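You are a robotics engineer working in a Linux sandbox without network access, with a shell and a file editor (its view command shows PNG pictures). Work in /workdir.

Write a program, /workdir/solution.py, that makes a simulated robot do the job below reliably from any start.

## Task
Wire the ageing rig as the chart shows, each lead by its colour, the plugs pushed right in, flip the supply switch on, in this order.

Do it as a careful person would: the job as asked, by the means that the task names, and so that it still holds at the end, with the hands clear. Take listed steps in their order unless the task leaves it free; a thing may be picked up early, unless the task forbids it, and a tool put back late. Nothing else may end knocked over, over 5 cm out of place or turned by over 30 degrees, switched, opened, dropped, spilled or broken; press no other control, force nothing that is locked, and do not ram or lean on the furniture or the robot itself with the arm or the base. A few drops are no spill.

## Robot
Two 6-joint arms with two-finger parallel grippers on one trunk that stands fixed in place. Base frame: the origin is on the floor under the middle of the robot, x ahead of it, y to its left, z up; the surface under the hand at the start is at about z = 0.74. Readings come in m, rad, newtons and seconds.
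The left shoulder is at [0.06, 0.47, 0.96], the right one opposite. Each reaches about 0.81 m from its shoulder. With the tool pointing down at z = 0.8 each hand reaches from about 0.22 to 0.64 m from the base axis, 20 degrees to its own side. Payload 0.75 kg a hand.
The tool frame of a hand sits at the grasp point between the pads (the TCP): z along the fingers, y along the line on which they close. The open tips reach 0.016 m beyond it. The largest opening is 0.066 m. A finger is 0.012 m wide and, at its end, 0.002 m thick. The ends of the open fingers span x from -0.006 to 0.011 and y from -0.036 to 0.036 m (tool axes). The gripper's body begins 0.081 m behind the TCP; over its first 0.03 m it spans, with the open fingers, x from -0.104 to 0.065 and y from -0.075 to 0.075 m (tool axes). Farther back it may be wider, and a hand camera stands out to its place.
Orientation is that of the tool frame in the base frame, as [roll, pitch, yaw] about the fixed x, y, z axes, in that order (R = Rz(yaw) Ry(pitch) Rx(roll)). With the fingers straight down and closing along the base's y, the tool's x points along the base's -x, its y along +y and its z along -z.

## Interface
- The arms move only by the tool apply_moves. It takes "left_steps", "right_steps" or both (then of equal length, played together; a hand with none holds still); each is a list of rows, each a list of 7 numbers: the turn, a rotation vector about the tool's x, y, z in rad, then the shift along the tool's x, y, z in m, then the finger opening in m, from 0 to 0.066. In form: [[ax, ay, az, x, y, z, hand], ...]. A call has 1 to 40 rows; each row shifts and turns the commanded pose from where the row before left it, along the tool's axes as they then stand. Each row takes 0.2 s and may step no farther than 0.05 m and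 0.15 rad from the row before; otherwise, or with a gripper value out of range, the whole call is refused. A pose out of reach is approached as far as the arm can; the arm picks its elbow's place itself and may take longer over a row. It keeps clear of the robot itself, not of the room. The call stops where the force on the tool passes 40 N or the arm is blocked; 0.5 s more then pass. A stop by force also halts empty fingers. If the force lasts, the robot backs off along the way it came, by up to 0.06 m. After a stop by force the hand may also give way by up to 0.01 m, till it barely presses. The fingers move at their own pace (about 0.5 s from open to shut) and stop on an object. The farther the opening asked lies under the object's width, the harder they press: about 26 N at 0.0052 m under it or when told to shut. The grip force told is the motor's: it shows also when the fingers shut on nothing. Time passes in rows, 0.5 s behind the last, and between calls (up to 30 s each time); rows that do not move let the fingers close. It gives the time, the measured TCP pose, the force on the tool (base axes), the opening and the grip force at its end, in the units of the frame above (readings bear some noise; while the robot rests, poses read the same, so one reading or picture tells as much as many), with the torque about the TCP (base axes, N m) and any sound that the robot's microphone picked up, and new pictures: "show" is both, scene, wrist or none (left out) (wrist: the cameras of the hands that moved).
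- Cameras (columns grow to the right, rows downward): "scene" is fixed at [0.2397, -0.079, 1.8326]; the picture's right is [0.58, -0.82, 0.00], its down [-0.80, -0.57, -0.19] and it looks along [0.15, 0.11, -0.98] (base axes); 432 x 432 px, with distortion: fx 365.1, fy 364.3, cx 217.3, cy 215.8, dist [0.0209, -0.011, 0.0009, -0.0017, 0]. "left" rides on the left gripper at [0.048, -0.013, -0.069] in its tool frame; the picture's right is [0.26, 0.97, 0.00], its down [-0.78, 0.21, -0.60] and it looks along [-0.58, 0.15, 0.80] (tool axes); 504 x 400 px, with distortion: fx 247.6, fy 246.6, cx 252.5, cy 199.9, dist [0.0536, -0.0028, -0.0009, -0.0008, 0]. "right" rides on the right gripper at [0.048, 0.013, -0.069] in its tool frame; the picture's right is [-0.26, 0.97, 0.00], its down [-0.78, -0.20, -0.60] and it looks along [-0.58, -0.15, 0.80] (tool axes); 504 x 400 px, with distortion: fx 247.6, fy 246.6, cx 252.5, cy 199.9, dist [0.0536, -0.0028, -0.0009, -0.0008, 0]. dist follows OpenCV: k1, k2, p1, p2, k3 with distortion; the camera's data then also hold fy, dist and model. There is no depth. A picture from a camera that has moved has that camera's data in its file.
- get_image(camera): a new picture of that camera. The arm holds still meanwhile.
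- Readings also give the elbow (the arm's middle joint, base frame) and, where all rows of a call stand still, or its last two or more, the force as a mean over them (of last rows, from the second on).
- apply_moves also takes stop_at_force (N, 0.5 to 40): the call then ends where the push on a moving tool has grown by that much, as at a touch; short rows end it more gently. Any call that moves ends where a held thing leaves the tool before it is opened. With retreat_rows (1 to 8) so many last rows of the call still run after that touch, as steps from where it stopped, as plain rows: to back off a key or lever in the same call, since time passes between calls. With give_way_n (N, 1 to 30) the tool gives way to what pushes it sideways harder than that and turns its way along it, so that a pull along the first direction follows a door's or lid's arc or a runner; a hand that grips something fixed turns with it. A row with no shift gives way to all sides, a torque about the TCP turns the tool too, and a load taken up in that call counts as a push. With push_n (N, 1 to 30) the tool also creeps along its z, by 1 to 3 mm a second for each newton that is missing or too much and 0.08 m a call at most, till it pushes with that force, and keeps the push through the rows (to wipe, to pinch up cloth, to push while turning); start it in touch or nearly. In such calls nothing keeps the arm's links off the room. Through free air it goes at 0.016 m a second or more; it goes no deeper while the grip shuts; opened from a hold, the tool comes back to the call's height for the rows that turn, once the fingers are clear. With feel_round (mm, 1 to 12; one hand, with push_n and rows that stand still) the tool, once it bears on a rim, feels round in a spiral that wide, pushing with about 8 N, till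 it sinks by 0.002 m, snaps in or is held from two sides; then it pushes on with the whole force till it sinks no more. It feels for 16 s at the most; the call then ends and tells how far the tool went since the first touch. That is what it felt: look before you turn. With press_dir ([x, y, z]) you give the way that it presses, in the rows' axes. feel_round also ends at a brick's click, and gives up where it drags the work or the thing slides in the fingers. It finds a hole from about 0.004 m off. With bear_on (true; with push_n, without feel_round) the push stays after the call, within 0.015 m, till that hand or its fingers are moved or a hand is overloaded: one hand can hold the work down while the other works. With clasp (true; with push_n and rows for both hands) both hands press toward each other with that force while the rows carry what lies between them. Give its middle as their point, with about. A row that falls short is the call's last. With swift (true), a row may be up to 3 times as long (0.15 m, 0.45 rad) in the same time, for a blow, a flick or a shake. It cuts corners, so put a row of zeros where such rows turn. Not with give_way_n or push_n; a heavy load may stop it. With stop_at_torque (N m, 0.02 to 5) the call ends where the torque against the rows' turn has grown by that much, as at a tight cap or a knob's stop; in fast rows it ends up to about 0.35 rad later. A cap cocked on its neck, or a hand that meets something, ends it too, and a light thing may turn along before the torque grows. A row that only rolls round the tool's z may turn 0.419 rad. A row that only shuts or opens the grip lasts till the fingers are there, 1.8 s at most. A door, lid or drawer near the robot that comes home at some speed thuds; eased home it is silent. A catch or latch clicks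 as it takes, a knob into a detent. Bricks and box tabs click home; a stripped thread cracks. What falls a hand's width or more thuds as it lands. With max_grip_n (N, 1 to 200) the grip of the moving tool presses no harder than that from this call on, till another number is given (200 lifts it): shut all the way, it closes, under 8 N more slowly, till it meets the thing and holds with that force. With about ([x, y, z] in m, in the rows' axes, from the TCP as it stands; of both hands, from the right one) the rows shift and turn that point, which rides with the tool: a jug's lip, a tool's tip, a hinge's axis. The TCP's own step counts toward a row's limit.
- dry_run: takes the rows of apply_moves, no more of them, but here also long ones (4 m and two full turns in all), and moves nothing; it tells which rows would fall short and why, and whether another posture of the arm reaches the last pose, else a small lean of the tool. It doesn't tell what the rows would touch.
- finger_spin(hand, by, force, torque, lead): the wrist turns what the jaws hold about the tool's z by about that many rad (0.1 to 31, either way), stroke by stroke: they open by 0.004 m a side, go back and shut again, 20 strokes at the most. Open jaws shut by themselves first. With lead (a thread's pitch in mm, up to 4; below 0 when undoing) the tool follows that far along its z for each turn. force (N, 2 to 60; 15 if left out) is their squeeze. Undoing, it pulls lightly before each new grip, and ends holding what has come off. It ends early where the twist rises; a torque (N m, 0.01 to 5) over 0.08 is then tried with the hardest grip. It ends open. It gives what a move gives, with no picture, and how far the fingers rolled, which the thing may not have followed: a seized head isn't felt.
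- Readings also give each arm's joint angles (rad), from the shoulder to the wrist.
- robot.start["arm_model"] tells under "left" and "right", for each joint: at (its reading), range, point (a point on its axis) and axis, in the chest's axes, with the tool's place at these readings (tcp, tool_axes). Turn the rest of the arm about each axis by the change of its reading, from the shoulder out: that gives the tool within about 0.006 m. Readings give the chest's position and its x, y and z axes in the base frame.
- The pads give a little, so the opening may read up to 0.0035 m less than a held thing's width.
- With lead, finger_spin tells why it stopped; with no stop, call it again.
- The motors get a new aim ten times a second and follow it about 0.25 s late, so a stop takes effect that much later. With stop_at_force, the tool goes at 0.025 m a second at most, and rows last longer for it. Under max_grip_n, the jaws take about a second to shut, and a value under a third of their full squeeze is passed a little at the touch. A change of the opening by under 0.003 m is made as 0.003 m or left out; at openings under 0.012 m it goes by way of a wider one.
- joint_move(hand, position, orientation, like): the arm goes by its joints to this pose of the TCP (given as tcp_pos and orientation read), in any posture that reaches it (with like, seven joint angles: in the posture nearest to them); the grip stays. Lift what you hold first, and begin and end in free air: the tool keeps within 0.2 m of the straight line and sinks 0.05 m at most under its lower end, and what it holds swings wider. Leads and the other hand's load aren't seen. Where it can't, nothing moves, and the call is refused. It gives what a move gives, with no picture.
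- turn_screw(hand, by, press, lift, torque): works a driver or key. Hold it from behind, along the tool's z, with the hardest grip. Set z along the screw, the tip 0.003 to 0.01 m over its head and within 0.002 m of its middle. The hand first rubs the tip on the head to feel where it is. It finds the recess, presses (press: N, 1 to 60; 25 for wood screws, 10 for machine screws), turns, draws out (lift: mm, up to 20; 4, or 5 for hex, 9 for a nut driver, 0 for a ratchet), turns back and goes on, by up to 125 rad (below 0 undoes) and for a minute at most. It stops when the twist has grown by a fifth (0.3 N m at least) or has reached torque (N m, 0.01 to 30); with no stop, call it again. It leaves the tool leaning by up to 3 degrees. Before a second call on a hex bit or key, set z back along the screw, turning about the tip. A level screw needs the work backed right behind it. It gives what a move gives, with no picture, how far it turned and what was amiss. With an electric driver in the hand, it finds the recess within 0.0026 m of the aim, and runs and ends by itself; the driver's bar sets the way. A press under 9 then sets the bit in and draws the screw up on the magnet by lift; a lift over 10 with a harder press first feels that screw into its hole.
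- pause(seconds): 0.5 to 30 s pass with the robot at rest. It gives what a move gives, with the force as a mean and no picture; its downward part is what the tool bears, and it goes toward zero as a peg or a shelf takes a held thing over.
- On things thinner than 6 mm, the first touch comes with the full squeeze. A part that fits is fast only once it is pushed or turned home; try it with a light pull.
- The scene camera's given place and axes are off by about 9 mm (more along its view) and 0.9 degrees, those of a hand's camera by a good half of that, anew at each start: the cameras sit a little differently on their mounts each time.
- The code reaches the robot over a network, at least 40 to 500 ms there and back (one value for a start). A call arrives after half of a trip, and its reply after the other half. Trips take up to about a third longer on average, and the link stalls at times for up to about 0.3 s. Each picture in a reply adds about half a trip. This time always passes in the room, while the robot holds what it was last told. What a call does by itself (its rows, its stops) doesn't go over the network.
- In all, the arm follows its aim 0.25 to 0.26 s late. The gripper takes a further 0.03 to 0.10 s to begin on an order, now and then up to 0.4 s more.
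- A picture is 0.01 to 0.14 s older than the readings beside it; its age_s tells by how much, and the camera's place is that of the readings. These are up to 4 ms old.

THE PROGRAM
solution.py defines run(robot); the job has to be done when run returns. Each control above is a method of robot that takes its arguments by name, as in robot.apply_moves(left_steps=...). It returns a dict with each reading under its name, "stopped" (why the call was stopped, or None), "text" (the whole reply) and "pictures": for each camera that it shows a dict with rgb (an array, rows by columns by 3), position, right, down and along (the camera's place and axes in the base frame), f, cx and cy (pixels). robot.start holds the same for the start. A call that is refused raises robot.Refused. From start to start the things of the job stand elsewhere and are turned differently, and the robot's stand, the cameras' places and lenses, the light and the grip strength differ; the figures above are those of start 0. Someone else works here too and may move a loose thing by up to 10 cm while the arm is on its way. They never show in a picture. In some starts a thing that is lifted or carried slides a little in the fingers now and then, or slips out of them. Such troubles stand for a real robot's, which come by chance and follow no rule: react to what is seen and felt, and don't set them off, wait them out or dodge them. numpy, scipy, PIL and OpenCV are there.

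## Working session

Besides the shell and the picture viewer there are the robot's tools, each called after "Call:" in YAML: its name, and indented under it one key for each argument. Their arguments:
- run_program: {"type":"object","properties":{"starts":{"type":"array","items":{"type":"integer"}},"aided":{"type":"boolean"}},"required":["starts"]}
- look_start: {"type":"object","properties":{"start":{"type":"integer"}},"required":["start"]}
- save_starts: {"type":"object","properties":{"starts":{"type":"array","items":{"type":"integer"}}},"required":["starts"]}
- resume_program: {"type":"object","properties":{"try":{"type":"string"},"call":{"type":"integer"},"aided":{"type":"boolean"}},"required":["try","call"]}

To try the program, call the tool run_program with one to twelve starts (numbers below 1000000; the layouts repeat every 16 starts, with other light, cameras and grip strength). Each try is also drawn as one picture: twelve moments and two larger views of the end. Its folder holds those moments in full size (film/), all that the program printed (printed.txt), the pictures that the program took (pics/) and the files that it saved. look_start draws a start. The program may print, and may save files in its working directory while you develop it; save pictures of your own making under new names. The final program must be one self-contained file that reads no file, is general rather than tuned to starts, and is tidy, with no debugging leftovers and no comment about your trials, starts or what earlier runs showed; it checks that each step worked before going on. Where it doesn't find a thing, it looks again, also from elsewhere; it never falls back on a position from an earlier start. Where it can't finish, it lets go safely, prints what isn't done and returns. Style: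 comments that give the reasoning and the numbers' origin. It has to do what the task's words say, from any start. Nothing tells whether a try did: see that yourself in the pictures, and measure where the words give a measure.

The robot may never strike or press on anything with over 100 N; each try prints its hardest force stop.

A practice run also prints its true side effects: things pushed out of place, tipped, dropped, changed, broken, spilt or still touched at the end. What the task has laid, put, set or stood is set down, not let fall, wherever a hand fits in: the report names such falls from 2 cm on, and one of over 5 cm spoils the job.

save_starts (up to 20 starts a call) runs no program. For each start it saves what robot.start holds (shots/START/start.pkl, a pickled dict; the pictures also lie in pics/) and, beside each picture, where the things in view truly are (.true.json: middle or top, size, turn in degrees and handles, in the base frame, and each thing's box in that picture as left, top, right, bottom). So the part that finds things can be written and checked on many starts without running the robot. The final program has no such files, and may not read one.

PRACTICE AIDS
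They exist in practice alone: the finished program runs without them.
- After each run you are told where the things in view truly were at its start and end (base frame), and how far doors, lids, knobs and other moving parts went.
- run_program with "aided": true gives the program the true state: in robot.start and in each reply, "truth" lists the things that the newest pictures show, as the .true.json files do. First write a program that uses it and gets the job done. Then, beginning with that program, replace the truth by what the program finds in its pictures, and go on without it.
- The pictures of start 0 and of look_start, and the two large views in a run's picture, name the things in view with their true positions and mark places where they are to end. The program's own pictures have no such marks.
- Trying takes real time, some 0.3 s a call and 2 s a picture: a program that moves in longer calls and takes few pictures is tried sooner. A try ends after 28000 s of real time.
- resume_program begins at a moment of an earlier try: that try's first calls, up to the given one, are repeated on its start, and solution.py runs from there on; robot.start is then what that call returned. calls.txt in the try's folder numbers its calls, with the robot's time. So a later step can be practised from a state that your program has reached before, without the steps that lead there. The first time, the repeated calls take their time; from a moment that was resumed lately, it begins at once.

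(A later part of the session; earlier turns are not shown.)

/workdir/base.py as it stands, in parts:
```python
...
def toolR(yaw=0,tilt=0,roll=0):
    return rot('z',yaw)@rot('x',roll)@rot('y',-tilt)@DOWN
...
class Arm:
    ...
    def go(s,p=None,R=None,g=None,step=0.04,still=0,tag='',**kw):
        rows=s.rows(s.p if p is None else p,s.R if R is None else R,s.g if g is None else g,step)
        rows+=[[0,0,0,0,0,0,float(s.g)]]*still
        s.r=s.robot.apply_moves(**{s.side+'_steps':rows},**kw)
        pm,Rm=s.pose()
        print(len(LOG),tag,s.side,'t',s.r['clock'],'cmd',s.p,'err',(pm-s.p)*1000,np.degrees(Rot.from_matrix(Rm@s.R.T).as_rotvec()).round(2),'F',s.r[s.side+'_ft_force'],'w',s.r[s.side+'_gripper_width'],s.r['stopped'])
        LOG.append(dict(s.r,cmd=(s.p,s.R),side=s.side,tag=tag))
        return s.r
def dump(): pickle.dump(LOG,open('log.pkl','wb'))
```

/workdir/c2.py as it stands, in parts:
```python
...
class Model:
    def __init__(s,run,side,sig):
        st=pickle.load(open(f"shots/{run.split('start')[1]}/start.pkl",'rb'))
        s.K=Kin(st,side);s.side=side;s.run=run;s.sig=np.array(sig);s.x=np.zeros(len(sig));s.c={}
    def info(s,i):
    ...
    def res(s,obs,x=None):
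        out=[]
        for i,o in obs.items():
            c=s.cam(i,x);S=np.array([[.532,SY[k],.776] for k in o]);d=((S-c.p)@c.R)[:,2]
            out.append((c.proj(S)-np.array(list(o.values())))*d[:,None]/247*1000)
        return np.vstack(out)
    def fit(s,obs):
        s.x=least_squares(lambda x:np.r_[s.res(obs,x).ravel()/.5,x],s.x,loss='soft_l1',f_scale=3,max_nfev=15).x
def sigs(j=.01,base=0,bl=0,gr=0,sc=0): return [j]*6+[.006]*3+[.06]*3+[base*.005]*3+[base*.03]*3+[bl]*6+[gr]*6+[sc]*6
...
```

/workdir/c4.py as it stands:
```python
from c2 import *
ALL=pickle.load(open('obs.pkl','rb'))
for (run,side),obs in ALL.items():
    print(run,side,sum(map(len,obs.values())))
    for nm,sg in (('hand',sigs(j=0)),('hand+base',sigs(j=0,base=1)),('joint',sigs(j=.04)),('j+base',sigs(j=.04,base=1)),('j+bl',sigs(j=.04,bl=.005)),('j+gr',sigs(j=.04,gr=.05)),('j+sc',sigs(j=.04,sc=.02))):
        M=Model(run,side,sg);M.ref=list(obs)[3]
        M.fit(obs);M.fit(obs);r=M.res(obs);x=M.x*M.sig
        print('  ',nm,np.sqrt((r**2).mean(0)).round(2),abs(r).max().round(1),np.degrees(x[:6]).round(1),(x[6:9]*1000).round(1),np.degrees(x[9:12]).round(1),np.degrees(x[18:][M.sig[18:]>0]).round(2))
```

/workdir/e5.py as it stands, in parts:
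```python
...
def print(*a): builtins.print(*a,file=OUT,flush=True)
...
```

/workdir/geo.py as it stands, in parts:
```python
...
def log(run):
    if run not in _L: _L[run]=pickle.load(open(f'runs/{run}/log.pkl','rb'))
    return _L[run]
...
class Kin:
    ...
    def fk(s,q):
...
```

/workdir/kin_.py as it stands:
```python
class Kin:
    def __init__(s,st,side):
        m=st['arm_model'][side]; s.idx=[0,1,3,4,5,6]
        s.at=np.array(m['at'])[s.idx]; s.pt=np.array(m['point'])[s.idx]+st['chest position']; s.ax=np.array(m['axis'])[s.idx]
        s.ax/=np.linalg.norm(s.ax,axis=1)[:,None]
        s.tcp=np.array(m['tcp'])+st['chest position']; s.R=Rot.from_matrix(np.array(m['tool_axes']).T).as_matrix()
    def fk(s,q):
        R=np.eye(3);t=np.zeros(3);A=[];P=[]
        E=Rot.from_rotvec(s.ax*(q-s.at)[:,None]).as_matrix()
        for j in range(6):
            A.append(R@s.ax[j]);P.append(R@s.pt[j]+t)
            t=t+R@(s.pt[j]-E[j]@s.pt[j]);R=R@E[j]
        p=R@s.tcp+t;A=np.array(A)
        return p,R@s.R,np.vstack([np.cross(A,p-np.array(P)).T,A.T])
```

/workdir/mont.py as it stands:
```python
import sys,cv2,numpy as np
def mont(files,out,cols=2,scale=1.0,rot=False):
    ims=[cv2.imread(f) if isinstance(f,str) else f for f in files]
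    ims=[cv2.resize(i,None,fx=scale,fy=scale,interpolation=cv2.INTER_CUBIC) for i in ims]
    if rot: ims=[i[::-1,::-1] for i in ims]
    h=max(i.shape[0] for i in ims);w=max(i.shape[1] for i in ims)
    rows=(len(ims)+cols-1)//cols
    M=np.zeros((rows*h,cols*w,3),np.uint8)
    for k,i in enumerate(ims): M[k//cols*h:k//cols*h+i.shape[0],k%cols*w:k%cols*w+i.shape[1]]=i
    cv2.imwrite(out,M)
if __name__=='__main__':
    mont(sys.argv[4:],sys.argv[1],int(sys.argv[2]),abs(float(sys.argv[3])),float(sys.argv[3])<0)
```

```bash
cd /workdir && cat > c5.py <<'E'
from c2 import *
ALL=pickle.load(open('obs.pkl','rb'))
for run in ('006_start1','006_start9','006_start11'):
    print(run,[pic(run,i).get('age_s') for i in range(22)])
print(pic(run,3).keys()); print(log(run)[16]['text'])
for run,side in (('006_start1','right'),('006_start11','right')):
  obs=ALL[run,side]
  M=Model(run,side,sigs(j=.04,base=1));M.ref=list(obs)[3];M.fit(obs)
  L=log(run)
  for i,o in list(obs.items())[1:22]:
    dq=np.array(L[i][side+'_joint angles'])-L[i-1][side+'_joint angles']
    print(i,L[i]['tag'],M.res({i:o}).mean(0).round(1),dq[M.K.idx].round(2),M.info(i)[7].round(2))
E
time python3 c5.py
```

```text
006_start1 [0.128, 0.129, 0.132, 0.132, 0.135, 0.136, 0.128, 0.136, 0.109, 0.136, 0.124, 0.139, 0.116, 0.121, 0.109, 0.134, 0.138, 0.11, 0.136, 0.139, 0.13, 0.124]
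006_start9 [0.042, 0.026, 0.043, 0.025, 0.048, 0.03, 0.035, 0.016, 0.019, 0.033, 0.047, 0.029, 0.044, 0.016, 0.031, 0.046, 0.015, 0.03, 0.02, 0.033, 0.038, 0.02]
006_start11 [0.104, 0.103, 0.105, 0.105, 0.128, 0.129, 0.13, 0.12, 0.13, 0.13, 0.13, 0.131, 0.101, 0.125, 0.125, 0.126, 0.115, 0.115, 0.115, 0.115, 0.115, 0.106]
dict_keys(['position', 'right', 'down', 'along', 'f', 'cx', 'cy', 'fy', 'dist', 'model', 'age_s', 'rgb'])
clock: 26.4
left_tcp_pos: [0.3288, 0.28, 0.9764]
left_orientation: [3.14, -0.276, 3.138]
left_ft_force: [-1.4, 0.6, -5.3]
left_ft_torque: [-0.11, -0.25, 0.02]
left_gripper_width: 0.066
left_gripper_force: 0.0
left_joint angles: [0.532, 0.094, 0.0, 1.763, 0.138, 1.525, 0.504]
left_elbow: [0.1349, 0.426, 1.253]
right_tcp_pos: [0.4876, -0.0327, 0.787]
right_orientation: [2.953, 0.412, 3.056]
right_ft_force: [10.7, 13.0, -7.7]
right_ft_torque: [0.28, -0.06, 0.01]
right_gripper_width: 0.066
right_gripper_force: 0.0
right_joint angles: [0.866, 0.874, 0.0, 1.18, -0.328, 0.714, 1.119]
right_elbow: [0.234, -0.2661, 1.1071]
right joints allow a turn about the tool's z of: [1.92, -4.189]
chest position: [0.0001, 0.0, 0.9599]
chest axes: [[1.0, 0.0, 0.0], [0.0, 1.0, 0.0], [0.0, 0.0, 1.0]]
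13 cal [-1.  -1.1] [ 0.14  0.04  0.27 -0.54 -0.63  0.29] [ 0.07 -2.09 -1.54 -0.16 -0.17  0.01]
14 cal [2.3 0.1] [-0.16 -0.03  0.33 -0.01 -0.49 -0.48] [ 1.04  0.88 -3.1  -0.09 -1.95 -0.05]
15 cal [-2.7  2. ] [ 0.04  0.47 -0.77  0.18  0.06  0.41] [ 0.07  0.48  3.1   0.08  2.19 -0.04]
16 cal [ 8.3 -2.4] [-0.04 -0.12  0.23 -0.16  0.1  -0.  ] [ 1.03  0.11 -3.96 -0.01 -3.14  0.05]
17 cal [-0.5 -0.2] [-0.15 -0.19  0.07  0.33  0.51 -0.39] [ 0.25  0.77 -2.48  0.04 -2.59  0.01]
18 cal [ 4.9 -0.8] [-0.03 -0.48  0.83 -0.35 -0.6   0.22] [ 0.56  0.43 -2.78 -0.05 -1.69  0.03]
19 cal [-0.2  0.6] [-0.11  0.28 -0.2  -0.16 -0.16  0.06] [-0.67  0.13  2.78  0.23  1.65  0.06]
20 cal [-1.2  0.7] [-0.24 -0.29  0.23  0.3   0.18 -1.05] [ 0.29  0.47 -2.82 -0.17 -1.86 -0.06]
21 cal [ 0.1 -0.2] [-0.02  0.19 -0.03 -0.2  -0.35  0.73] [-0.25 -0.09  2.53  0.18  1.4   0.08]
22 table [-2.8  0.5] [ 0.22 -0.3  -0.28  0.54  1.21 -0.18] [ 0.    1.8   0.91 -0.21 -0.64 -0.02]
58 look green [-1.2 -2.9] [-0.08  0.24  0.08 -0.04 -0.39 -0.11] [-0.01 -1.51 -1.44  0.18 -0.03  0.04]
59 pre green [-1.3  0.8] [ 0.13  0.01  0.44 -1.12 -0.89  1.07] [ 0.08 -0.61 -0.74 -0.06  0.04 -0.01]
75 open green 4 [0.  0.6] [ 0.  0.  0.  0. -0. -0.] [ 0.35 -1.21 -2.67 -0.17 -1.49  0.06]
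76 back green 4 [0.8 0.2] [ 0.05 -0.18  0.11  0.01  0.09  0.01] [ 0.96  0.56 -3.39 -0.27 -3.02 -0.09]
77 look green [ 2.4 -2.1] [-0.62 -0.42  0.66  0.46  0.16 -0.84] [-0.41  0.37 -2.92 -0.16 -2.32  0.01]
94 open green C [ 0.1 -0.2] [ 0.    0.    0.    0.02 -0.01 -0.02] [-0.21  0.04  0.33 -0.1   0.12 -0.09]
95 back green C [ 0.1 -0.4] [ 0.03 -0.23  0.1   0.1   0.14 -0.08] [ 0.67  0.84 -2.33 -0.07 -1.67 -0.05]
96 look red [-0.7  1.4] [ 0.11  0.07 -0.21  0.44  0.66 -0.2 ] [ 0.45  0.91  3.36 -0.05  1.68  0.02]
97 pre red [-1.9  0.7] [ 0.17  0.01  0.39 -1.   -0.77  1.06] [ 0.25 -1.51 -1.33 -0.13 -0.12  0.01]
113 open red B [-0.1  1.3] [-0.    0.    0.    0.01 -0.   -0.01] [-0.21 -0.28  0.64 -0.04  0.27 -0.05]
114 back red B [ 1.2 -0.4] [ 0.04 -0.21  0.08  0.08  0.14 -0.06] [ 0.03  1.1  -2.42 -0.27 -1.77 -0.06]
12 table [-1.2 -0.9] [ 0.52  0.64 -0.91  0.1   0.19  0.55] [ 0.44  1.33  3.74 -0.36  2.45 -0.06]
13 cal [-1.2 -0.9] [ 0.15  0.03  0.29 -0.53 -0.65  0.29] [ 0.12 -1.92 -1.49 -0.12 -0.24  0.01]
14 cal [0.2 2.1] [-0.15 -0.03  0.32 -0.01 -0.48 -0.48] [ 0.47  1.02 -2.87 -0.17 -1.78 -0.03]
15 cal [-3.6  2.9] [ 0.04  0.45 -0.73  0.17  0.04  0.42] [ 0.14  1.19  3.79  0.04  2.39 -0.1 ]
16 cal [ 5.3 -0.7] [-0.05 -0.11  0.21 -0.16  0.11  0.  ] [ 0.89  1.55 -2.99  0.11 -2.84  0.1 ]
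17 cal [2.6 0.9] [-0.15 -0.18  0.05  0.34  0.52 -0.4 ] [-0.    0.45 -3.31 -0.05 -3.01 -0.02]
18 cal [ 4.8 -1.5] [-0.03 -0.47  0.82 -0.36 -0.59  0.24] [ 0.61  0.69 -2.34  0.01 -1.5   0.04]
19 cal [-0.8 -0.4] [-0.11  0.28 -0.21 -0.14 -0.16  0.03] [-0.75 -0.24  2.23  0.17  1.48  0.09]
20 cal [-0.2  0.7] [-0.24 -0.29  0.25  0.29  0.17 -1.04] [ 0.08  0.78 -2.56 -0.24 -1.87 -0.09]
21 cal [-1.2 -0.5] [-0.02  0.18 -0.04 -0.19 -0.34  0.72] [-0.33 -0.01  2.55  0.02  1.38 -0.04]
22 table [-0.4  1.9] [ 0.21 -0.29 -0.3   0.53  1.22 -0.17] [-0.16  1.79  0.85 -0.35 -0.66 -0.03]
66 look green [-0.3 -0.5] [-0.08  0.22  0.11 -0.04 -0.4  -0.1 ] [-0.07 -1.26 -0.97  0.18  0.12  0.04]
67 pre green [ 1.2 -0.3] [ 0.03 -0.01  0.47 -0.35 -1.06 -0.07] [ 0.64 -1.62 -1.65  0.06 -0.64  0.05]
87 open green 4 [-0.6  0.5] [ 0.    0.    0.   -0.   -0.   -0.01] [ 0.44 -0.66 -1.93 -0.14 -1.2   0.01]
88 back green 4 [0.1 0.2] [ 0.05 -0.16  0.07  0.01  0.1   0.  ] [ 1.32  0.22 -3.69 -0.22 -3.34 -0.08]
89 look green [ 1.6 -0.2] [-0.64 -0.38  0.65  0.44  0.1  -0.9 ] [-0.86  0.47 -3.15 -0.49 -2.51 -0.04]
107 open green C [ 0.4 -0.6] [-0.01  0.   -0.    0.03 -0.01 -0.04] [-0.04  0.25  0.76 -0.03  0.52 -0.06]
108 back green C [-0.1 -0.8] [ 0.04 -0.22  0.09  0.09  0.14 -0.07] [ 0.69  1.07 -2.3  -0.17 -1.66 -0.1 ]
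109 look red [-0.5  2.3] [ 0.18  0.08 -0.22  0.52  0.62 -0.27] [-0.1   0.66  3.13 -0.35  1.69 -0.07]
110 pre red [-1.1 -3.7] [ 0.21  0.04  0.32 -0.9  -0.62  1.1 ] [ 0.16 -1.7  -1.46 -0.15 -0.05  0.07]
128 open red B [ 0.  -0.2] [-0.    0.    0.    0.02 -0.   -0.02] [ 0.14  0.68  0.94  0.03  0.5  -0.07]
real	0m2.705s
user	0m2.656s
sys	0m0.187s
```

```bash
cd /workdir
cat > c6.py <<'E'
from geo import *
im=np.full((900,1800,3),255,np.uint8)
for run,col in (('006_start1',(255,0,0)),('006_start9',(0,160,0)),('006_start11',(0,0,255))):
  L=log(run);st=pickle.load(open(f"shots/{run.split('start')[1]}/start.pkl",'rb'))
  for si,side in enumerate(('left','right')):
    K=Kin(st,side);D=[]
    for i,e in enumerate(L):
        if i==0 or e['side']!=side or e['stopped'] or e['tag'].split()[0] not in('cal','table','app','lift','look','pre','down','back') or e[side+'_ft_force'][2]>7: continue
        q=np.array(e[side+'_joint angles'])[K.idx];J=K.fk(q)[2]
        p=np.array(e[side+'_tcp_pos']);R=Rot.from_euler('xyz',e[side+'_orientation']).as_matrix()
        d=np.r_[e['cmd'][0]-p,Rot.from_matrix(e['cmd'][1]@R.T).as_rotvec()]
        if abs(q[4])<.25: continue
        lag=np.linalg.solve(J,d)
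        p0=np.array(L[i-1][side+'_tcp_pos']);R0=Rot.from_euler('xyz',L[i-1][side+'_orientation']).as_matrix()
        dq=np.linalg.solve(J,np.r_[p-p0,Rot.from_matrix(R@R0.T).as_rotvec()])
        D.append(np.r_[dq,lag])
        for j in range(6):
            cv2.circle(im,(int(j*300+150+np.arcsinh(dq[j]/.01)*25),int(si*450+225-np.clip(lag[j],-.043,.043)*5000)),2,col,-1)
    D=np.array(D)
    print(run,side,[(round(np.median(D[D[:,j]>.01,6+j])*1e3,1),round(np.median(D[D[:,j]<-.01,6+j])*1e3,1)) for j in range(6)].__repr__().replace('np.float64',''))
for j in range(6): cv2.line(im,(j*300+150,0),(j*300+150,900),(0,0,0))
for s in (225,675):
  for k in range(-3,4): cv2.line(im,(0,s+k*50),(1800,s+k*50),(200,200,200) if k else (0,0,0))
cv2.imwrite('v/a.png',im)
E
python3 c6.py
```

```text
Traceback (most recent call last):
  File "/workdir/c6.py", line 8, in <module>
    if i==0 or e['side']!=side or e['stopped'] or e['tag'].split()[0] not in('cal','table','app','lift','look','pre','down','back') or e[side+'_ft_force'][2]>7: continue
                                                  ~~~~~~~~~~~~~~~~^^^
IndexError: list index out of range
```

View /workdir/v/a.png

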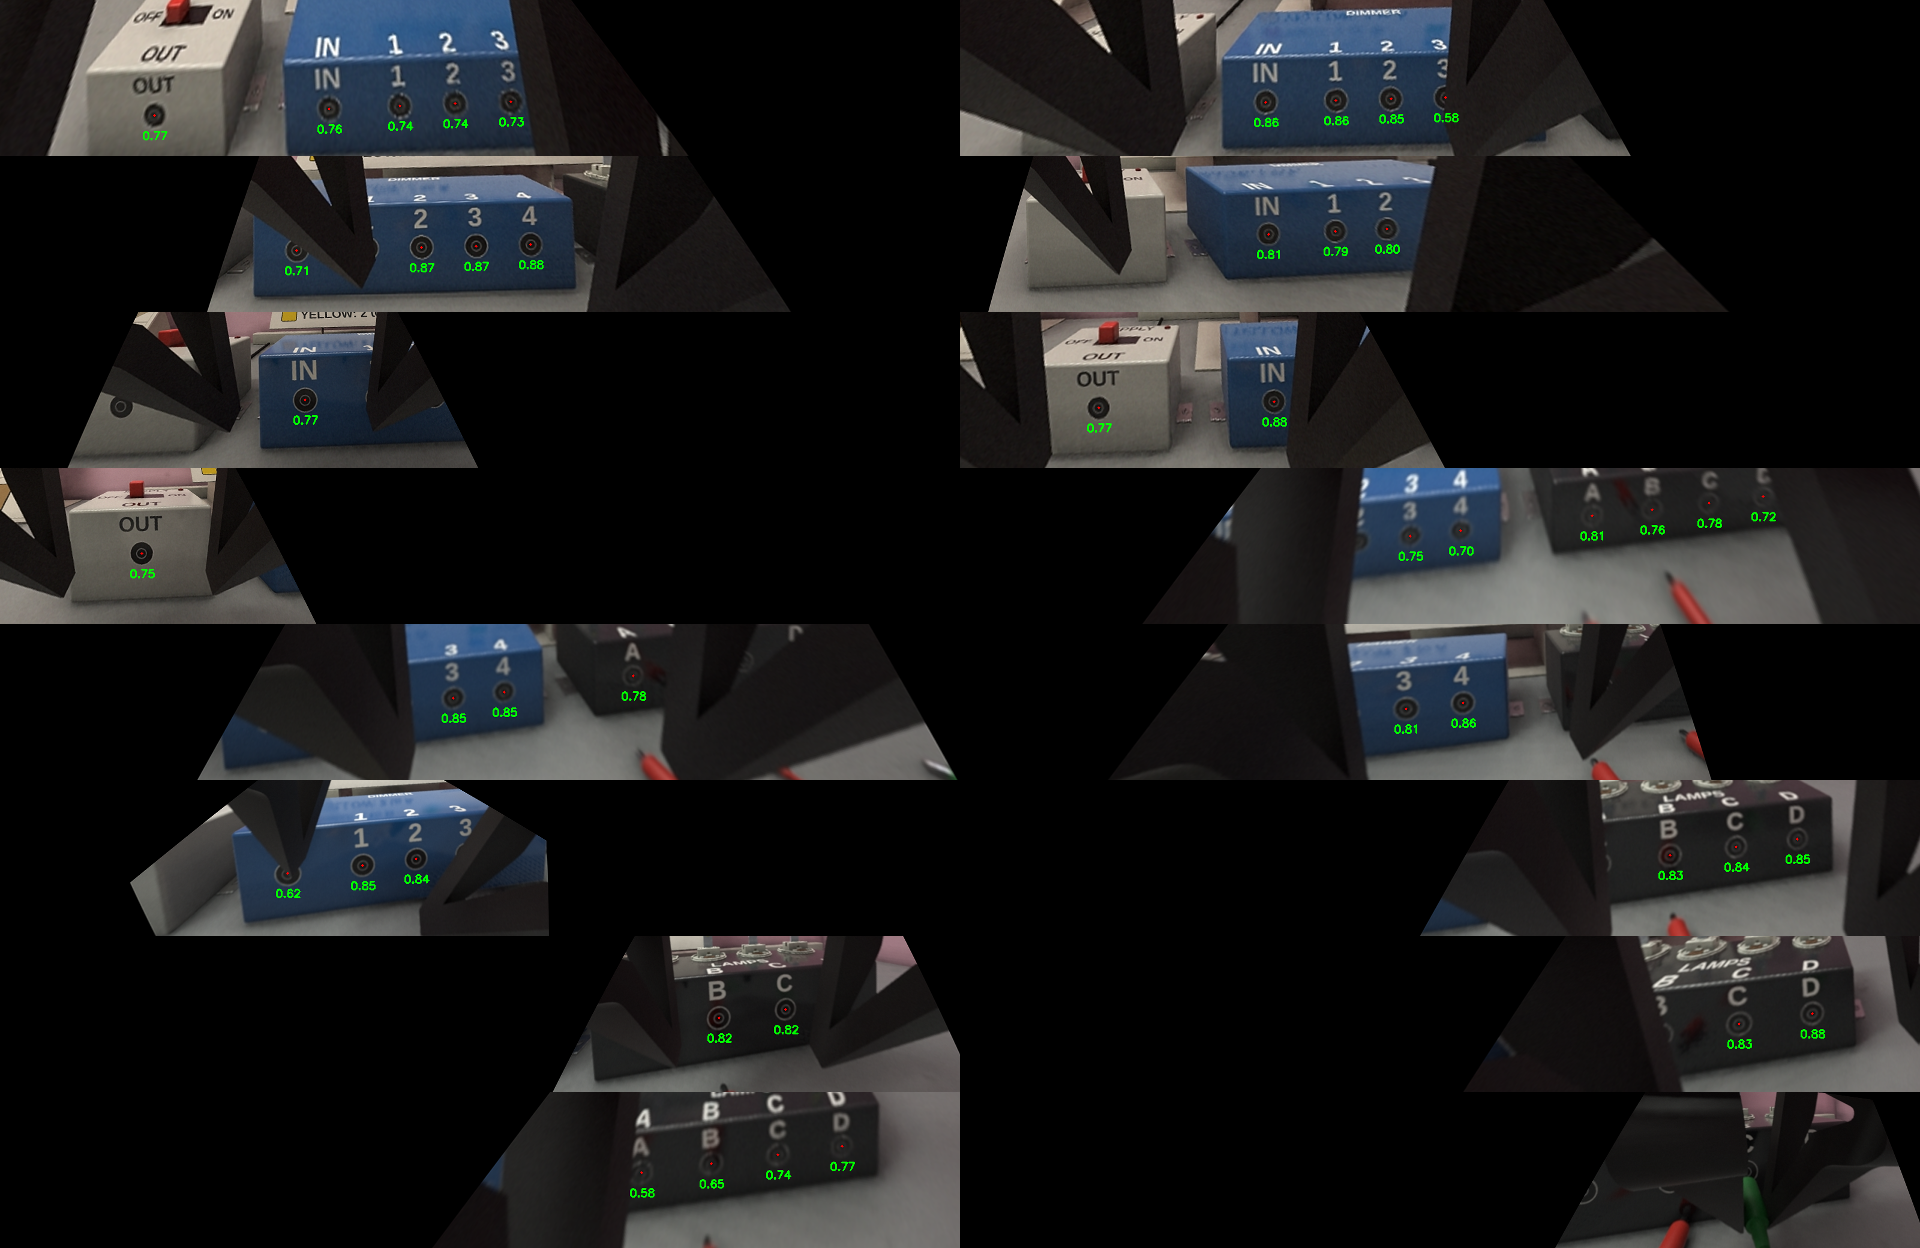

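```bash
cd /workdir && sed -i "s/e\['tag'\].split()\[0\]/e['tag'].split(' ')[0]/; s#cv2.imwrite('v/a.png',im)#cv2.imwrite('v/a.png',cv2.resize(im,None,fx=.75,fy=.75,interpolation=cv2.INTER_AREA))#" c6.py && python3 c6.py
```

```text
006_start1 left [((1.0), (-2.5)), ((3.4), (-19.6)), ((14.0), (-3.0)), ((3.6), (-21.9)), ((3.6), (-9.1)), ((8.9), (-3.3))]
006_start1 right [((2.4), (-0.9)), ((9.6), (-16.2)), ((7.6), (-11.4)), ((1.9), (-6.1)), ((7.6), (-3.0)), ((5.1), (-2.9))]
006_start9 left [((1.5), (0.2)), ((5.8), (-20.2)), ((10.8), (0.2)), ((-2.3), (-7.7)), ((1.0), (-8.4)), ((4.2), (4.6))]
006_start9 right [((2.8), (-2.1)), ((21.6), (-14.6)), ((-2.8), (-30.8)), ((9.0), (9.6)), ((18.5), (2.8)), ((1.5), (-6.8))]
006_start11 left [((0.3), (-2.3)), ((6.0), (-18.1)), ((10.9), (-5.7)), ((-3.6), (-15.8)), ((-0.3), (-11.1)), ((12.8), (1.9))]
006_start11 right [((5.7), (0.2)), ((12.9), (-15.1)), ((5.7), (-8.2)), ((-0.1), (-7.5)), ((11.5), (-1.2)), ((10.0), (9.4))]
```

View /workdir/v/a.png

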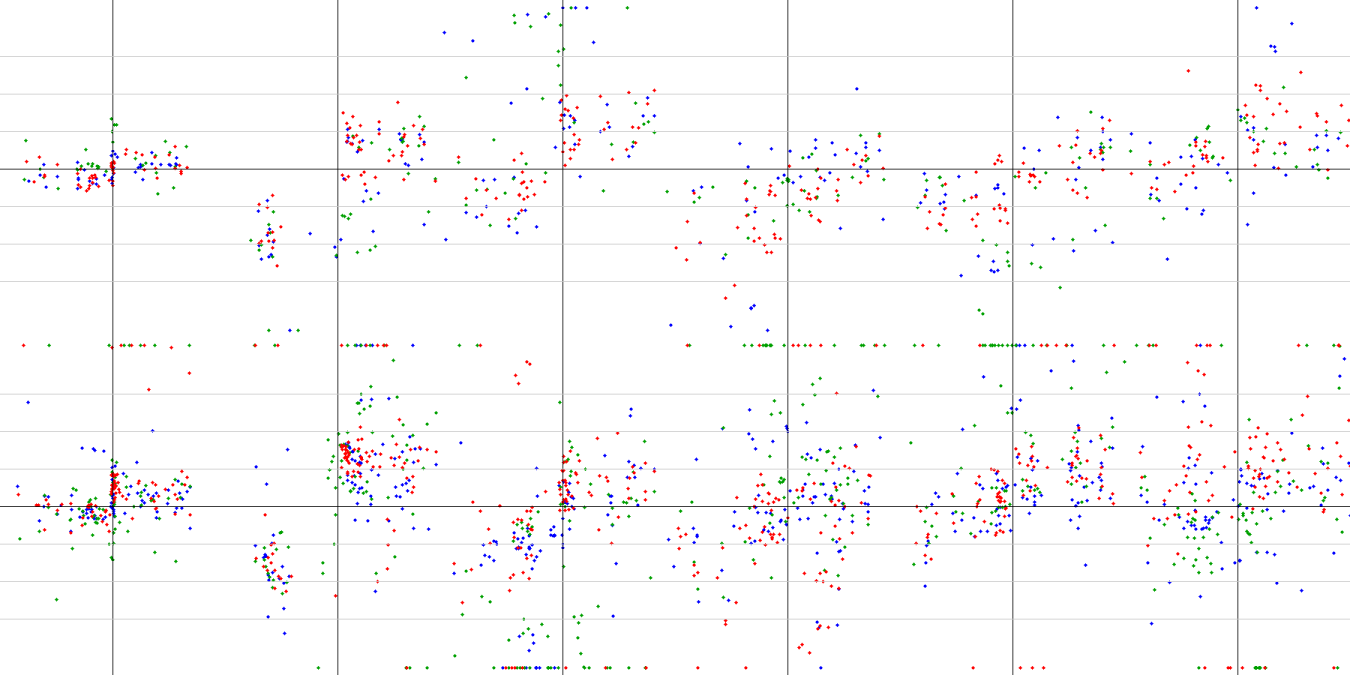

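```bash
cd /workdir && cat > e6.py <<'E'
def print(*a): pass
def run(robot):
    A=Arm(robot,'right');A.g=0.03
    rng=np.random.default_rng(1)
    for c,R in (([.45,-.05,.86],toolR(0,25,10)),([.42,-.25,.86],toolR(0,20))):
        A.go(c,R,tag='big');A.go(tag='wait');A.go(tag='wait')
        for k in range(32):
            d=rng.normal(size=3);d*=rng.choice([.003,.006,.012,.025])/np.linalg.norm(d)
            A.go(A.p+d+(c-A.p)*.2,still=1,tag='m')
            if k%8==0: A.go(tag='wait')
    dump()
E
cat base.py kin_.py e6.py > solution.py
```

```text
(no output)
```

Call:
run_program:
  starts: [1,9,4]
  aided: true

```text
start 1: the program ran to its end; ended at 102 s after 78 calls; force stops 0; side effects: none; picture: runs/007_start1/film.png
truly, at the start (base frame, m): white lead middle [0.312, 0.268, 0.743]; white plug middle [0.44, 0.281, 0.746], turned -102.0 degrees; white plug middle [0.422, 0.203, 0.746], turned -102.0 degrees; red lead middle [0.276, -0.213, 0.743]; red plug middle [0.398, -0.173, 0.746], turned -90.0 degrees; red plug middle [0.398, -0.253, 0.746], turned -90.0 degrees; yellow lead middle [0.343, 0.103, 0.743]; yellow plug middle [0.472, 0.097, 0.746], turned -111.0 degrees; yellow plug middle [0.443, 0.022, 0.746], turned -111.0 degrees; blue lead middle [0.27, -0.031, 0.743]; blue plug middle [0.399, -0.027, 0.746], turned -107.0 degrees; blue plug middle [0.376, -0.104, 0.746], turned -107.0 degrees; green lead middle [0.287, -0.35, 0.743]; green plug middle [0.404, -0.297, 0.746], turned -84.0 degrees; green plug middle [0.413, -0.376, 0.746], turned -84.0 degrees; supply switch middle [0.574, 0.248, 0.818], slid to 0.0 (shut 0.0, open 0.016)
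truly, at the end (base frame, m): white lead middle [0.312, 0.268, 0.743]; white plug middle [0.44, 0.281, 0.746], turned -102.0 degrees; white plug middle [0.422, 0.203, 0.746], turned -102.0 degrees; red lead middle [0.276, -0.213, 0.743]; red plug middle [0.398, -0.173, 0.746], turned -90.0 degrees; red plug middle [0.398, -0.253, 0.746], turned -90.0 degrees; yellow lead middle [0.343, 0.103, 0.743]; yellow plug middle [0.472, 0.097, 0.746], turned -111.0 degrees; yellow plug middle [0.443, 0.022, 0.746], turned -111.0 degrees; blue lead middle [0.27, -0.031, 0.743]; blue plug middle [0.399, -0.027, 0.746], turned -107.0 degrees; blue plug middle [0.376, -0.104, 0.746], turned -107.0 degrees; green lead middle [0.287, -0.35, 0.743]; green plug middle [0.404, -0.297, 0.746], turned -84.0 degrees; green plug middle [0.413, -0.376, 0.746], turned -84.0 degrees; supply switch middle [0.574, 0.248, 0.818], slid to 0.0 (shut 0.0, open 0.016)
truly, parts that move: supply switch slides from 0 (shut) to 16 (open) mm: 0 at the start, 0 to 0 on the way, 0 at the end

start 9: the program ran to its end; ended at 87 s after 78 calls; force stops 0; side effects: none; picture: runs/007_start9/film.png
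truly, at the start (base frame, m): white lead middle [0.297, 0.273, 0.743]; white plug middle [0.425, 0.261, 0.746], turned -113.0 degrees; white plug middle [0.393, 0.187, 0.746], turned -113.0 degrees; red lead middle [0.358, -0.231, 0.743]; red plug middle [0.471, -0.17, 0.746], turned -79.0 degrees; red plug middle [0.485, -0.248, 0.746], turned -79.0 degrees; yellow lead middle [0.302, 0.006, 0.744]; yellow plug middle [0.39, 0.098, 0.746], turned -62.0 degrees; yellow plug middle [0.43, 0.028, 0.746], turned -64.0 degrees; blue lead middle [0.27, -0.045, 0.743]; blue plug middle [0.398, -0.036, 0.747], turned -105.0 degrees; blue plug middle [0.378, -0.114, 0.746], turned -105.0 degrees; green lead middle [0.31, -0.382, 0.743]; green plug middle [0.399, -0.289, 0.746], turned -62.0 degrees; green plug middle [0.437, -0.36, 0.746], turned -62.0 degrees; supply switch middle [0.574, 0.248, 0.818], slid to 0.0 (shut 0.0, open 0.016)
truly, at the end (base frame, m): white lead middle [0.297, 0.273, 0.743]; white plug middle [0.425, 0.261, 0.746], turned -113.0 degrees; white plug middle [0.393, 0.187, 0.746], turned -113.0 degrees; red lead middle [0.358, -0.231, 0.743]; red plug middle [0.471, -0.17, 0.746], turned -79.0 degrees; red plug middle [0.485, -0.248, 0.746], turned -79.0 degrees; yellow lead middle [0.302, 0.006, 0.744]; yellow plug middle [0.39, 0.098, 0.746], turned -62.0 degrees; yellow plug middle [0.43, 0.028, 0.746], turned -64.0 degrees; blue lead middle [0.27, -0.045, 0.743]; blue plug middle [0.398, -0.036, 0.747], turned -105.0 degrees; blue plug middle [0.378, -0.114, 0.746], turned -105.0 degrees; green lead middle [0.31, -0.382, 0.743]; green plug middle [0.399, -0.289, 0.746], turned -62.0 degrees; green plug middle [0.437, -0.36, 0.746],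 turned -62.0 degrees; supply switch middle [0.574, 0.248, 0.818], slid to 0.0 (shut 0.0, open 0.016)
truly, parts that move: supply switch slides from 0 (shut) to 16 (open) mm: 0 at the start, 0 to 0 on the way, 0 at the end

start 4: the program ran to its end; ended at 88 s after 78 calls; force stops 0; side effects: none; picture: runs/007_start4/film.png
truly, at the start (base frame, m): white lead middle [0.303, 0.245, 0.743]; white plug middle [0.429, 0.271, 0.746], turned -96.0 degrees; white plug middle [0.42, 0.192, 0.746], turned -96.0 degrees; red lead middle [0.311, -0.224, 0.743]; red plug middle [0.413, -0.146, 0.746], turned -71.0 degrees; red plug middle [0.439, -0.222, 0.746], turned -71.0 degrees; yellow lead middle [0.334, 0.065, 0.743]; yellow plug middle [0.45, 0.094, 0.746], turned -85.0 degrees; yellow plug middle [0.457, 0.014, 0.746], turned -85.0 degrees; blue lead middle [0.297, -0.078, 0.743]; blue plug middle [0.393, 0.008, 0.747], turned -66.0 degrees; blue plug middle [0.425, -0.065, 0.746], turned -66.0 degrees; green lead middle [0.286, -0.323, 0.743]; green plug middle [0.409, -0.286, 0.746], turned -92.0 degrees; green plug middle [0.407, -0.366, 0.746], turned -92.0 degrees; supply switch middle [0.574, 0.248, 0.818], slid to 0.0 (shut 0.0, open 0.016)
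truly, at the end (base frame, m): white lead middle [0.303, 0.245, 0.743]; white plug middle [0.429, 0.271, 0.746], turned -96.0 degrees; white plug middle [0.42, 0.192, 0.746], turned -96.0 degrees; red lead middle [0.311, -0.224, 0.743]; red plug middle [0.413, -0.146, 0.746], turned -71.0 degrees; red plug middle [0.439, -0.222, 0.746], turned -71.0 degrees; yellow lead middle [0.334, 0.065, 0.743]; yellow plug middle [0.45, 0.094, 0.746], turned -85.0 degrees; yellow plug middle [0.457, 0.014, 0.746], turned -85.0 degrees; blue lead middle [0.297, -0.078, 0.743]; blue plug middle [0.393, 0.008, 0.747], turned -66.0 degrees; blue plug middle [0.425, -0.065, 0.746], turned -66.0 degrees; green lead middle [0.286, -0.323, 0.743]; green plug middle [0.409, -0.286, 0.746], turned -92.0 degrees; green plug middle [0.407, -0.366, 0.746], turned -92.0 degrees; supply switch middle [0.574, 0.248, 0.818], slid to 0.0 (shut 0.0, open 0.016)
truly, parts that move: supply switch slides from 0 (shut) to 16 (open) mm: 0 at the start, 0 to 0 on the way, 0 at the end
```

```bash
cd /workdir && cat > c6.py <<'E'
from geo import *
im=np.full((450,1800,3),255,np.uint8)
side='right'
for run,col in (('007_start1',(255,0,0)),('007_start9',(0,160,0)),('007_start4',(0,0,255))):
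    L=log(run);st=pickle.load(open(f"shots/{run.split('start')[1]}/start.pkl",'rb'))
    K=Kin(st,side);D=[];W=[]
    for i,e in enumerate(L):
        if i==0: continue
        q=np.array(e[side+'_joint angles'])[K.idx];J=K.fk(q)[2]
        p=np.array(e[side+'_tcp_pos']);R=Rot.from_euler('xyz',e[side+'_orientation']).as_matrix()
        d=np.r_[e['cmd'][0]-p,Rot.from_matrix(e['cmd'][1]@R.T).as_rotvec()]
        lag=np.linalg.solve(J,d)
        p0=np.array(L[i-1][side+'_tcp_pos']);R0=Rot.from_euler('xyz',L[i-1][side+'_orientation']).as_matrix()
        dq=np.linalg.solve(J,np.r_[p-p0,Rot.from_matrix(R@R0.T).as_rotvec()])
        if e['tag']=='wait': W.append(round(float(np.linalg.norm(p-p0))*1e3,1));continue
        if run[-1]=='1' and i<22: print(((e['cmd'][0]-L[i-1]['cmd'][0])*1e3).round(1),((p-p0)*1e3).round(1),(dq*1e3).round(0),(lag*1e3).round(0),e[side+'_ft_force'])
        D.append(np.r_[dq,lag])
        for j in range(6):
            cv2.circle(im,(int(j*300+150+np.arcsinh(dq[j]/.004)*25),int(225-np.clip(lag[j],-.043,.043)*5000)),2+(i>38),col,-1 if i<39 else 1)
    D=np.array(D);print(W)
    print(run,side,[(round(np.median(D[D[:,j]>.004,6+j])*1e3,1),round(np.median(D[D[:,j]<-.004,6+j])*1e3,1)) for j in range(6)].__repr__().replace('np.float64',''))
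for j in range(6): cv2.line(im,(j*300+150,0),(j*300+150,900),(0,0,0))
for s in (225,675):
  for k in range(-3,4): cv2.line(im,(0,s+k*50),(1800,s+k*50),(200,200,200) if k else (0,0,0))
cv2.imwrite('v/a.png',im)
E
python3 c6.py
```

```text
[ 9.1 21.6  8.7] [10.  19.8  9.1] [   9.   63. -147.   17.   80.  -21.] [ 2.  5. -2.  1.  0. -2.] [-8.4, -10.7, -0.1]
[ 18.    5.4 -13.5] [ 17.    6.1 -14.4] [-18.  78. -95.  14.  12. -30.] [-1.  3. -2.  1.  1. -5.] [-9.9, -12.6, 0.6]
[14.1  6.8 10.8] [12.8  6.8 10.4] [ -11.   45. -123.   24.   73.  -43.] [-2.  5. -6.  0.  0. -5.] [-10.9, -14.5, -0.4]
[  6.4 -26.5  -5.6] [  8.2 -28.6 -21.5] [-47. -15. 100.   4. -71. -27.] [  3. -30.   9.  -1.  -2.  -4.] [12.7, 14.9, -3.4]
[-13.3   3.2   0.2] [-14.7   4.6   0.3] [ 26. -22.  41. -14. -12.  29.] [ -0. -30.   9.  -4.  -2.   3.] [11.4, 15.4, -3.6]
[-12.6  -4.   -0.1] [-12.9  -3.3   1.5] [ 15. -40.  69. -15. -25.  31.] [ -1. -27.   9.  -5.  -3.   3.] [10.8, 12.9, -3.6]
[-6.3  8.   7.1] [-8.6  5.1  2.9] [19. -3. -7. -2. 25. 16.] [ -1. -27.  -5.  -4.  -0.   0.] [1.2, 0.5, -6.1]
[-27.4  -5.2  -7. ] [-25.1  -1.1  -2.1] [ 41. -51. 106. -46. -48.  83.] [ -3. -30.  14.  -3.  -6.   1.] [10.7, 13.9, -4.4]
[ 3.  -1.3  5.8] [ 2.7 -2.8  4.4] [ -8.  -9.   1.   7.   4. -12.] [ -2. -27.   3.  -0.   4.  -3.] [4.4, 5.5, -6.6]
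[-0.3  9.6  2.3] [ 1.1  8.1 12. ] [  9.  -0. -39.   2.  27.   0.] [ 1. -3. -7.  2.  4. -3.] [-5.4, -8.5, -2.1]
[ 4.  -5.2 -7.1] [ 4.9 -2.7 -1.1] [-11.   0.   5.   1. -16.  -4.] [-0.  1.  6. -1. -5. -4.] [2.2, 5.0, 1.7]
[ 1.3 -5.1 -1.8] [ 0.6 -4.1 -5.3] [ -6.   1.  17.  -1. -14.  -2.] [-2. -8. 10. -1. -6. -5.] [4.9, 6.7, 1.3]
[ -0.1 -13.4  -1.2] [ -1.2 -14.2 -11.7] [-17. -11.  59.  -1. -36.  -5.] [ -2. -28.  12.  -4.  -4.  -5.] [11.0, 12.6, -3.7]
[ 1.4 -6.6  9.4] [ 2.1 -6.  10.9] [-11. -31.  18.   6.   1. -20.] [ -2. -24.   8.   0.   4.  -5.] [8.9, 11.5, -5.1]
[ 9.1  5.6 -9.5] [8.6 4.3 2.4] [ -8.  18. -38.   6.   3. -13.] [-2.  5. -4. -1.  1. -3.] [-8.6, -10.3, 0.6]
[ -9.8  16.3 -17.9] [-10.6  14.6 -17.5] [ 35.  48. -25. -23.  -4.  49.] [-1.  8. -7. -4. -5.  3.] [-7.6, -9.4, 2.5]
[ 7.8 -2.  -5.8] [ 7.4 -1.6 -6.6] [-13.  22. -17.   4.  -7. -10.] [-2.  6. -6. -2. -6. -3.] [-7.5, -8.8, 1.7]
[1.1, 0.1, 0.1, 0.4, 0.3, 0.4, 0.6, 0.3, 0.2, 0.2, 0.1, 0.4]
007_start1 right [((1.1), (-1.9)), ((5.7), (-23.8)), ((8.7), (-5.9)), ((-1.4), (-10.1)), ((2.8), (-2.7)), ((5.6), (-2.7))]
[1.0, 0.1, 0.2, 0.5, 0.2, 0.6, 0.5, 0.1, 0.1, 0.3, 0.1, 0.5]
007_start9 right [((1.0), (-3.3)), ((8.7), (-25.2)), ((11.1), (-5.7)), ((-7.8), (-11.9)), ((0.1), (-7.8)), ((9.8), (3.8))]
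[1.5, 0.3, 0.1, 0.4, 0.3, 0.5, 0.8, 0.1, 0.2, 0.2, 0.2, 0.3]
007_start4 right [((0.8), (-2.9)), ((10.3), (-22.6)), ((7.8), (-9.2)), ((-5.7), (-5.6)), ((4.0), (-2.4)), ((3.2), (-2.4))]
```

View /workdir/v/a.png

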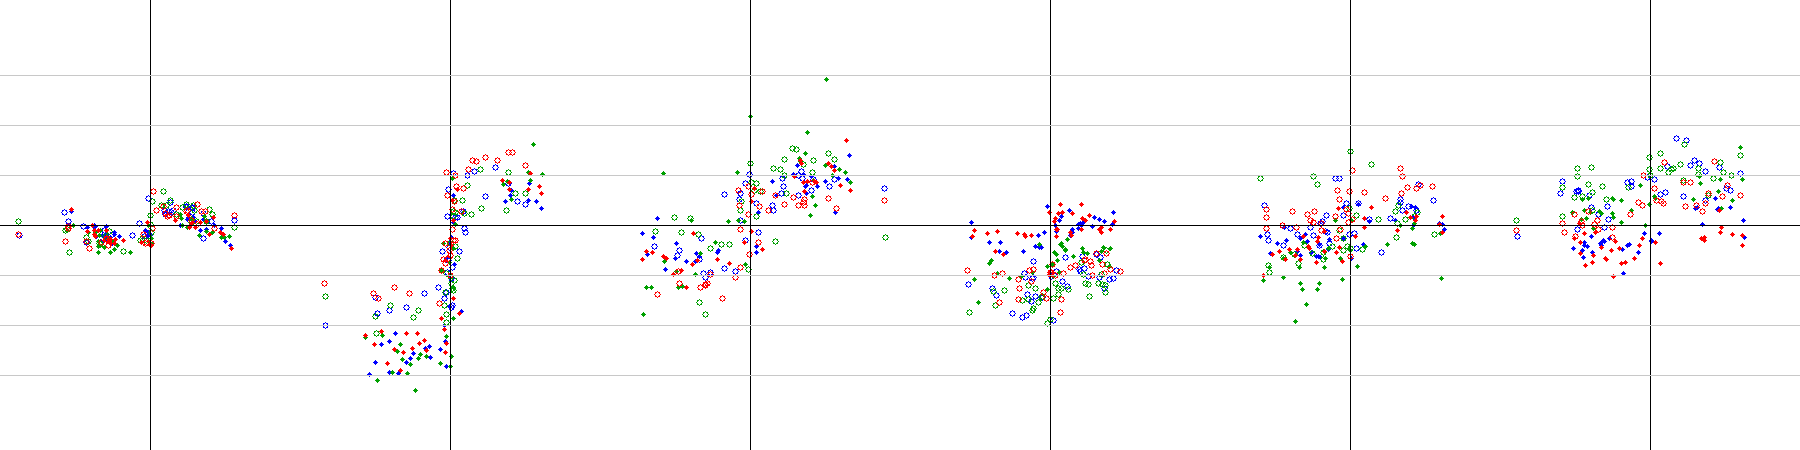

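```bash
cd /workdir
python3 mont.py v/a.png 5 -0.7 $(for i in $(seq 0 19); do echo shots/$i/pics/000_left.png; done); python3 -c "
import pickle
s=pickle.load(open('shots/3/start.pkl','rb'));print(s.keys());print(s['arm_model']['right'])"
```

```text
dict_keys(['stopped', 'text', 'clock', 'left_tcp_pos', 'left_orientation', 'left_ft_force', 'left_ft_torque', 'left_gripper_width', 'left_gripper_force', 'left_joint angles', 'left_elbow', 'right_tcp_pos', 'right_orientation', 'right_ft_force', 'right_ft_torque', 'right_gripper_width', 'right_gripper_force', 'right_joint angles', 'right_elbow', 'chest position', 'chest axes', 'pictures', 'arm_model'])
{'at': [0.92572, 0.37263, 0.0, 1.11561, -0.00035, 1.66801, 0.91996], 'range': [[-3.05433, 3.05433], [-1.81514, 1.22173], [0.0, 0.0], [0.03491, 3.10669], [-3.05433, 3.05433], [-1.8326, 2.19911], [-3.05433, 3.05433]], 'point': [[0.06, -0.47, -0.048], [0.06, -0.47, 0.0], [0.06, -0.47, 0.0], [0.159, -0.3384, 0.2577], [0.2789, -0.1791, 0.2742], [0.3388, -0.0995, 0.2825], [0.3379, -0.1007, 0.1778]], 'axis': [[0.0, 0.0, 1.0], [-0.7991, 0.6012, 0.0], [0.0, 0.0, 0.0], [-0.7991, 0.6012, 0.0], [0.5992, 0.7963, 0.0825], [-0.799, 0.6013, -0.0003], [-0.0085, -0.0118, -0.9999]], 'slides': [False, False, False, False, False, False, False], 'tcp': [0.3372, -0.1019, 0.0828], 'tool_axes': [[-1.0, -0.0048, 0.0077], [-0.0049, 0.9999, -0.0118], [-0.0077, -0.0118, -0.9999]]}
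```

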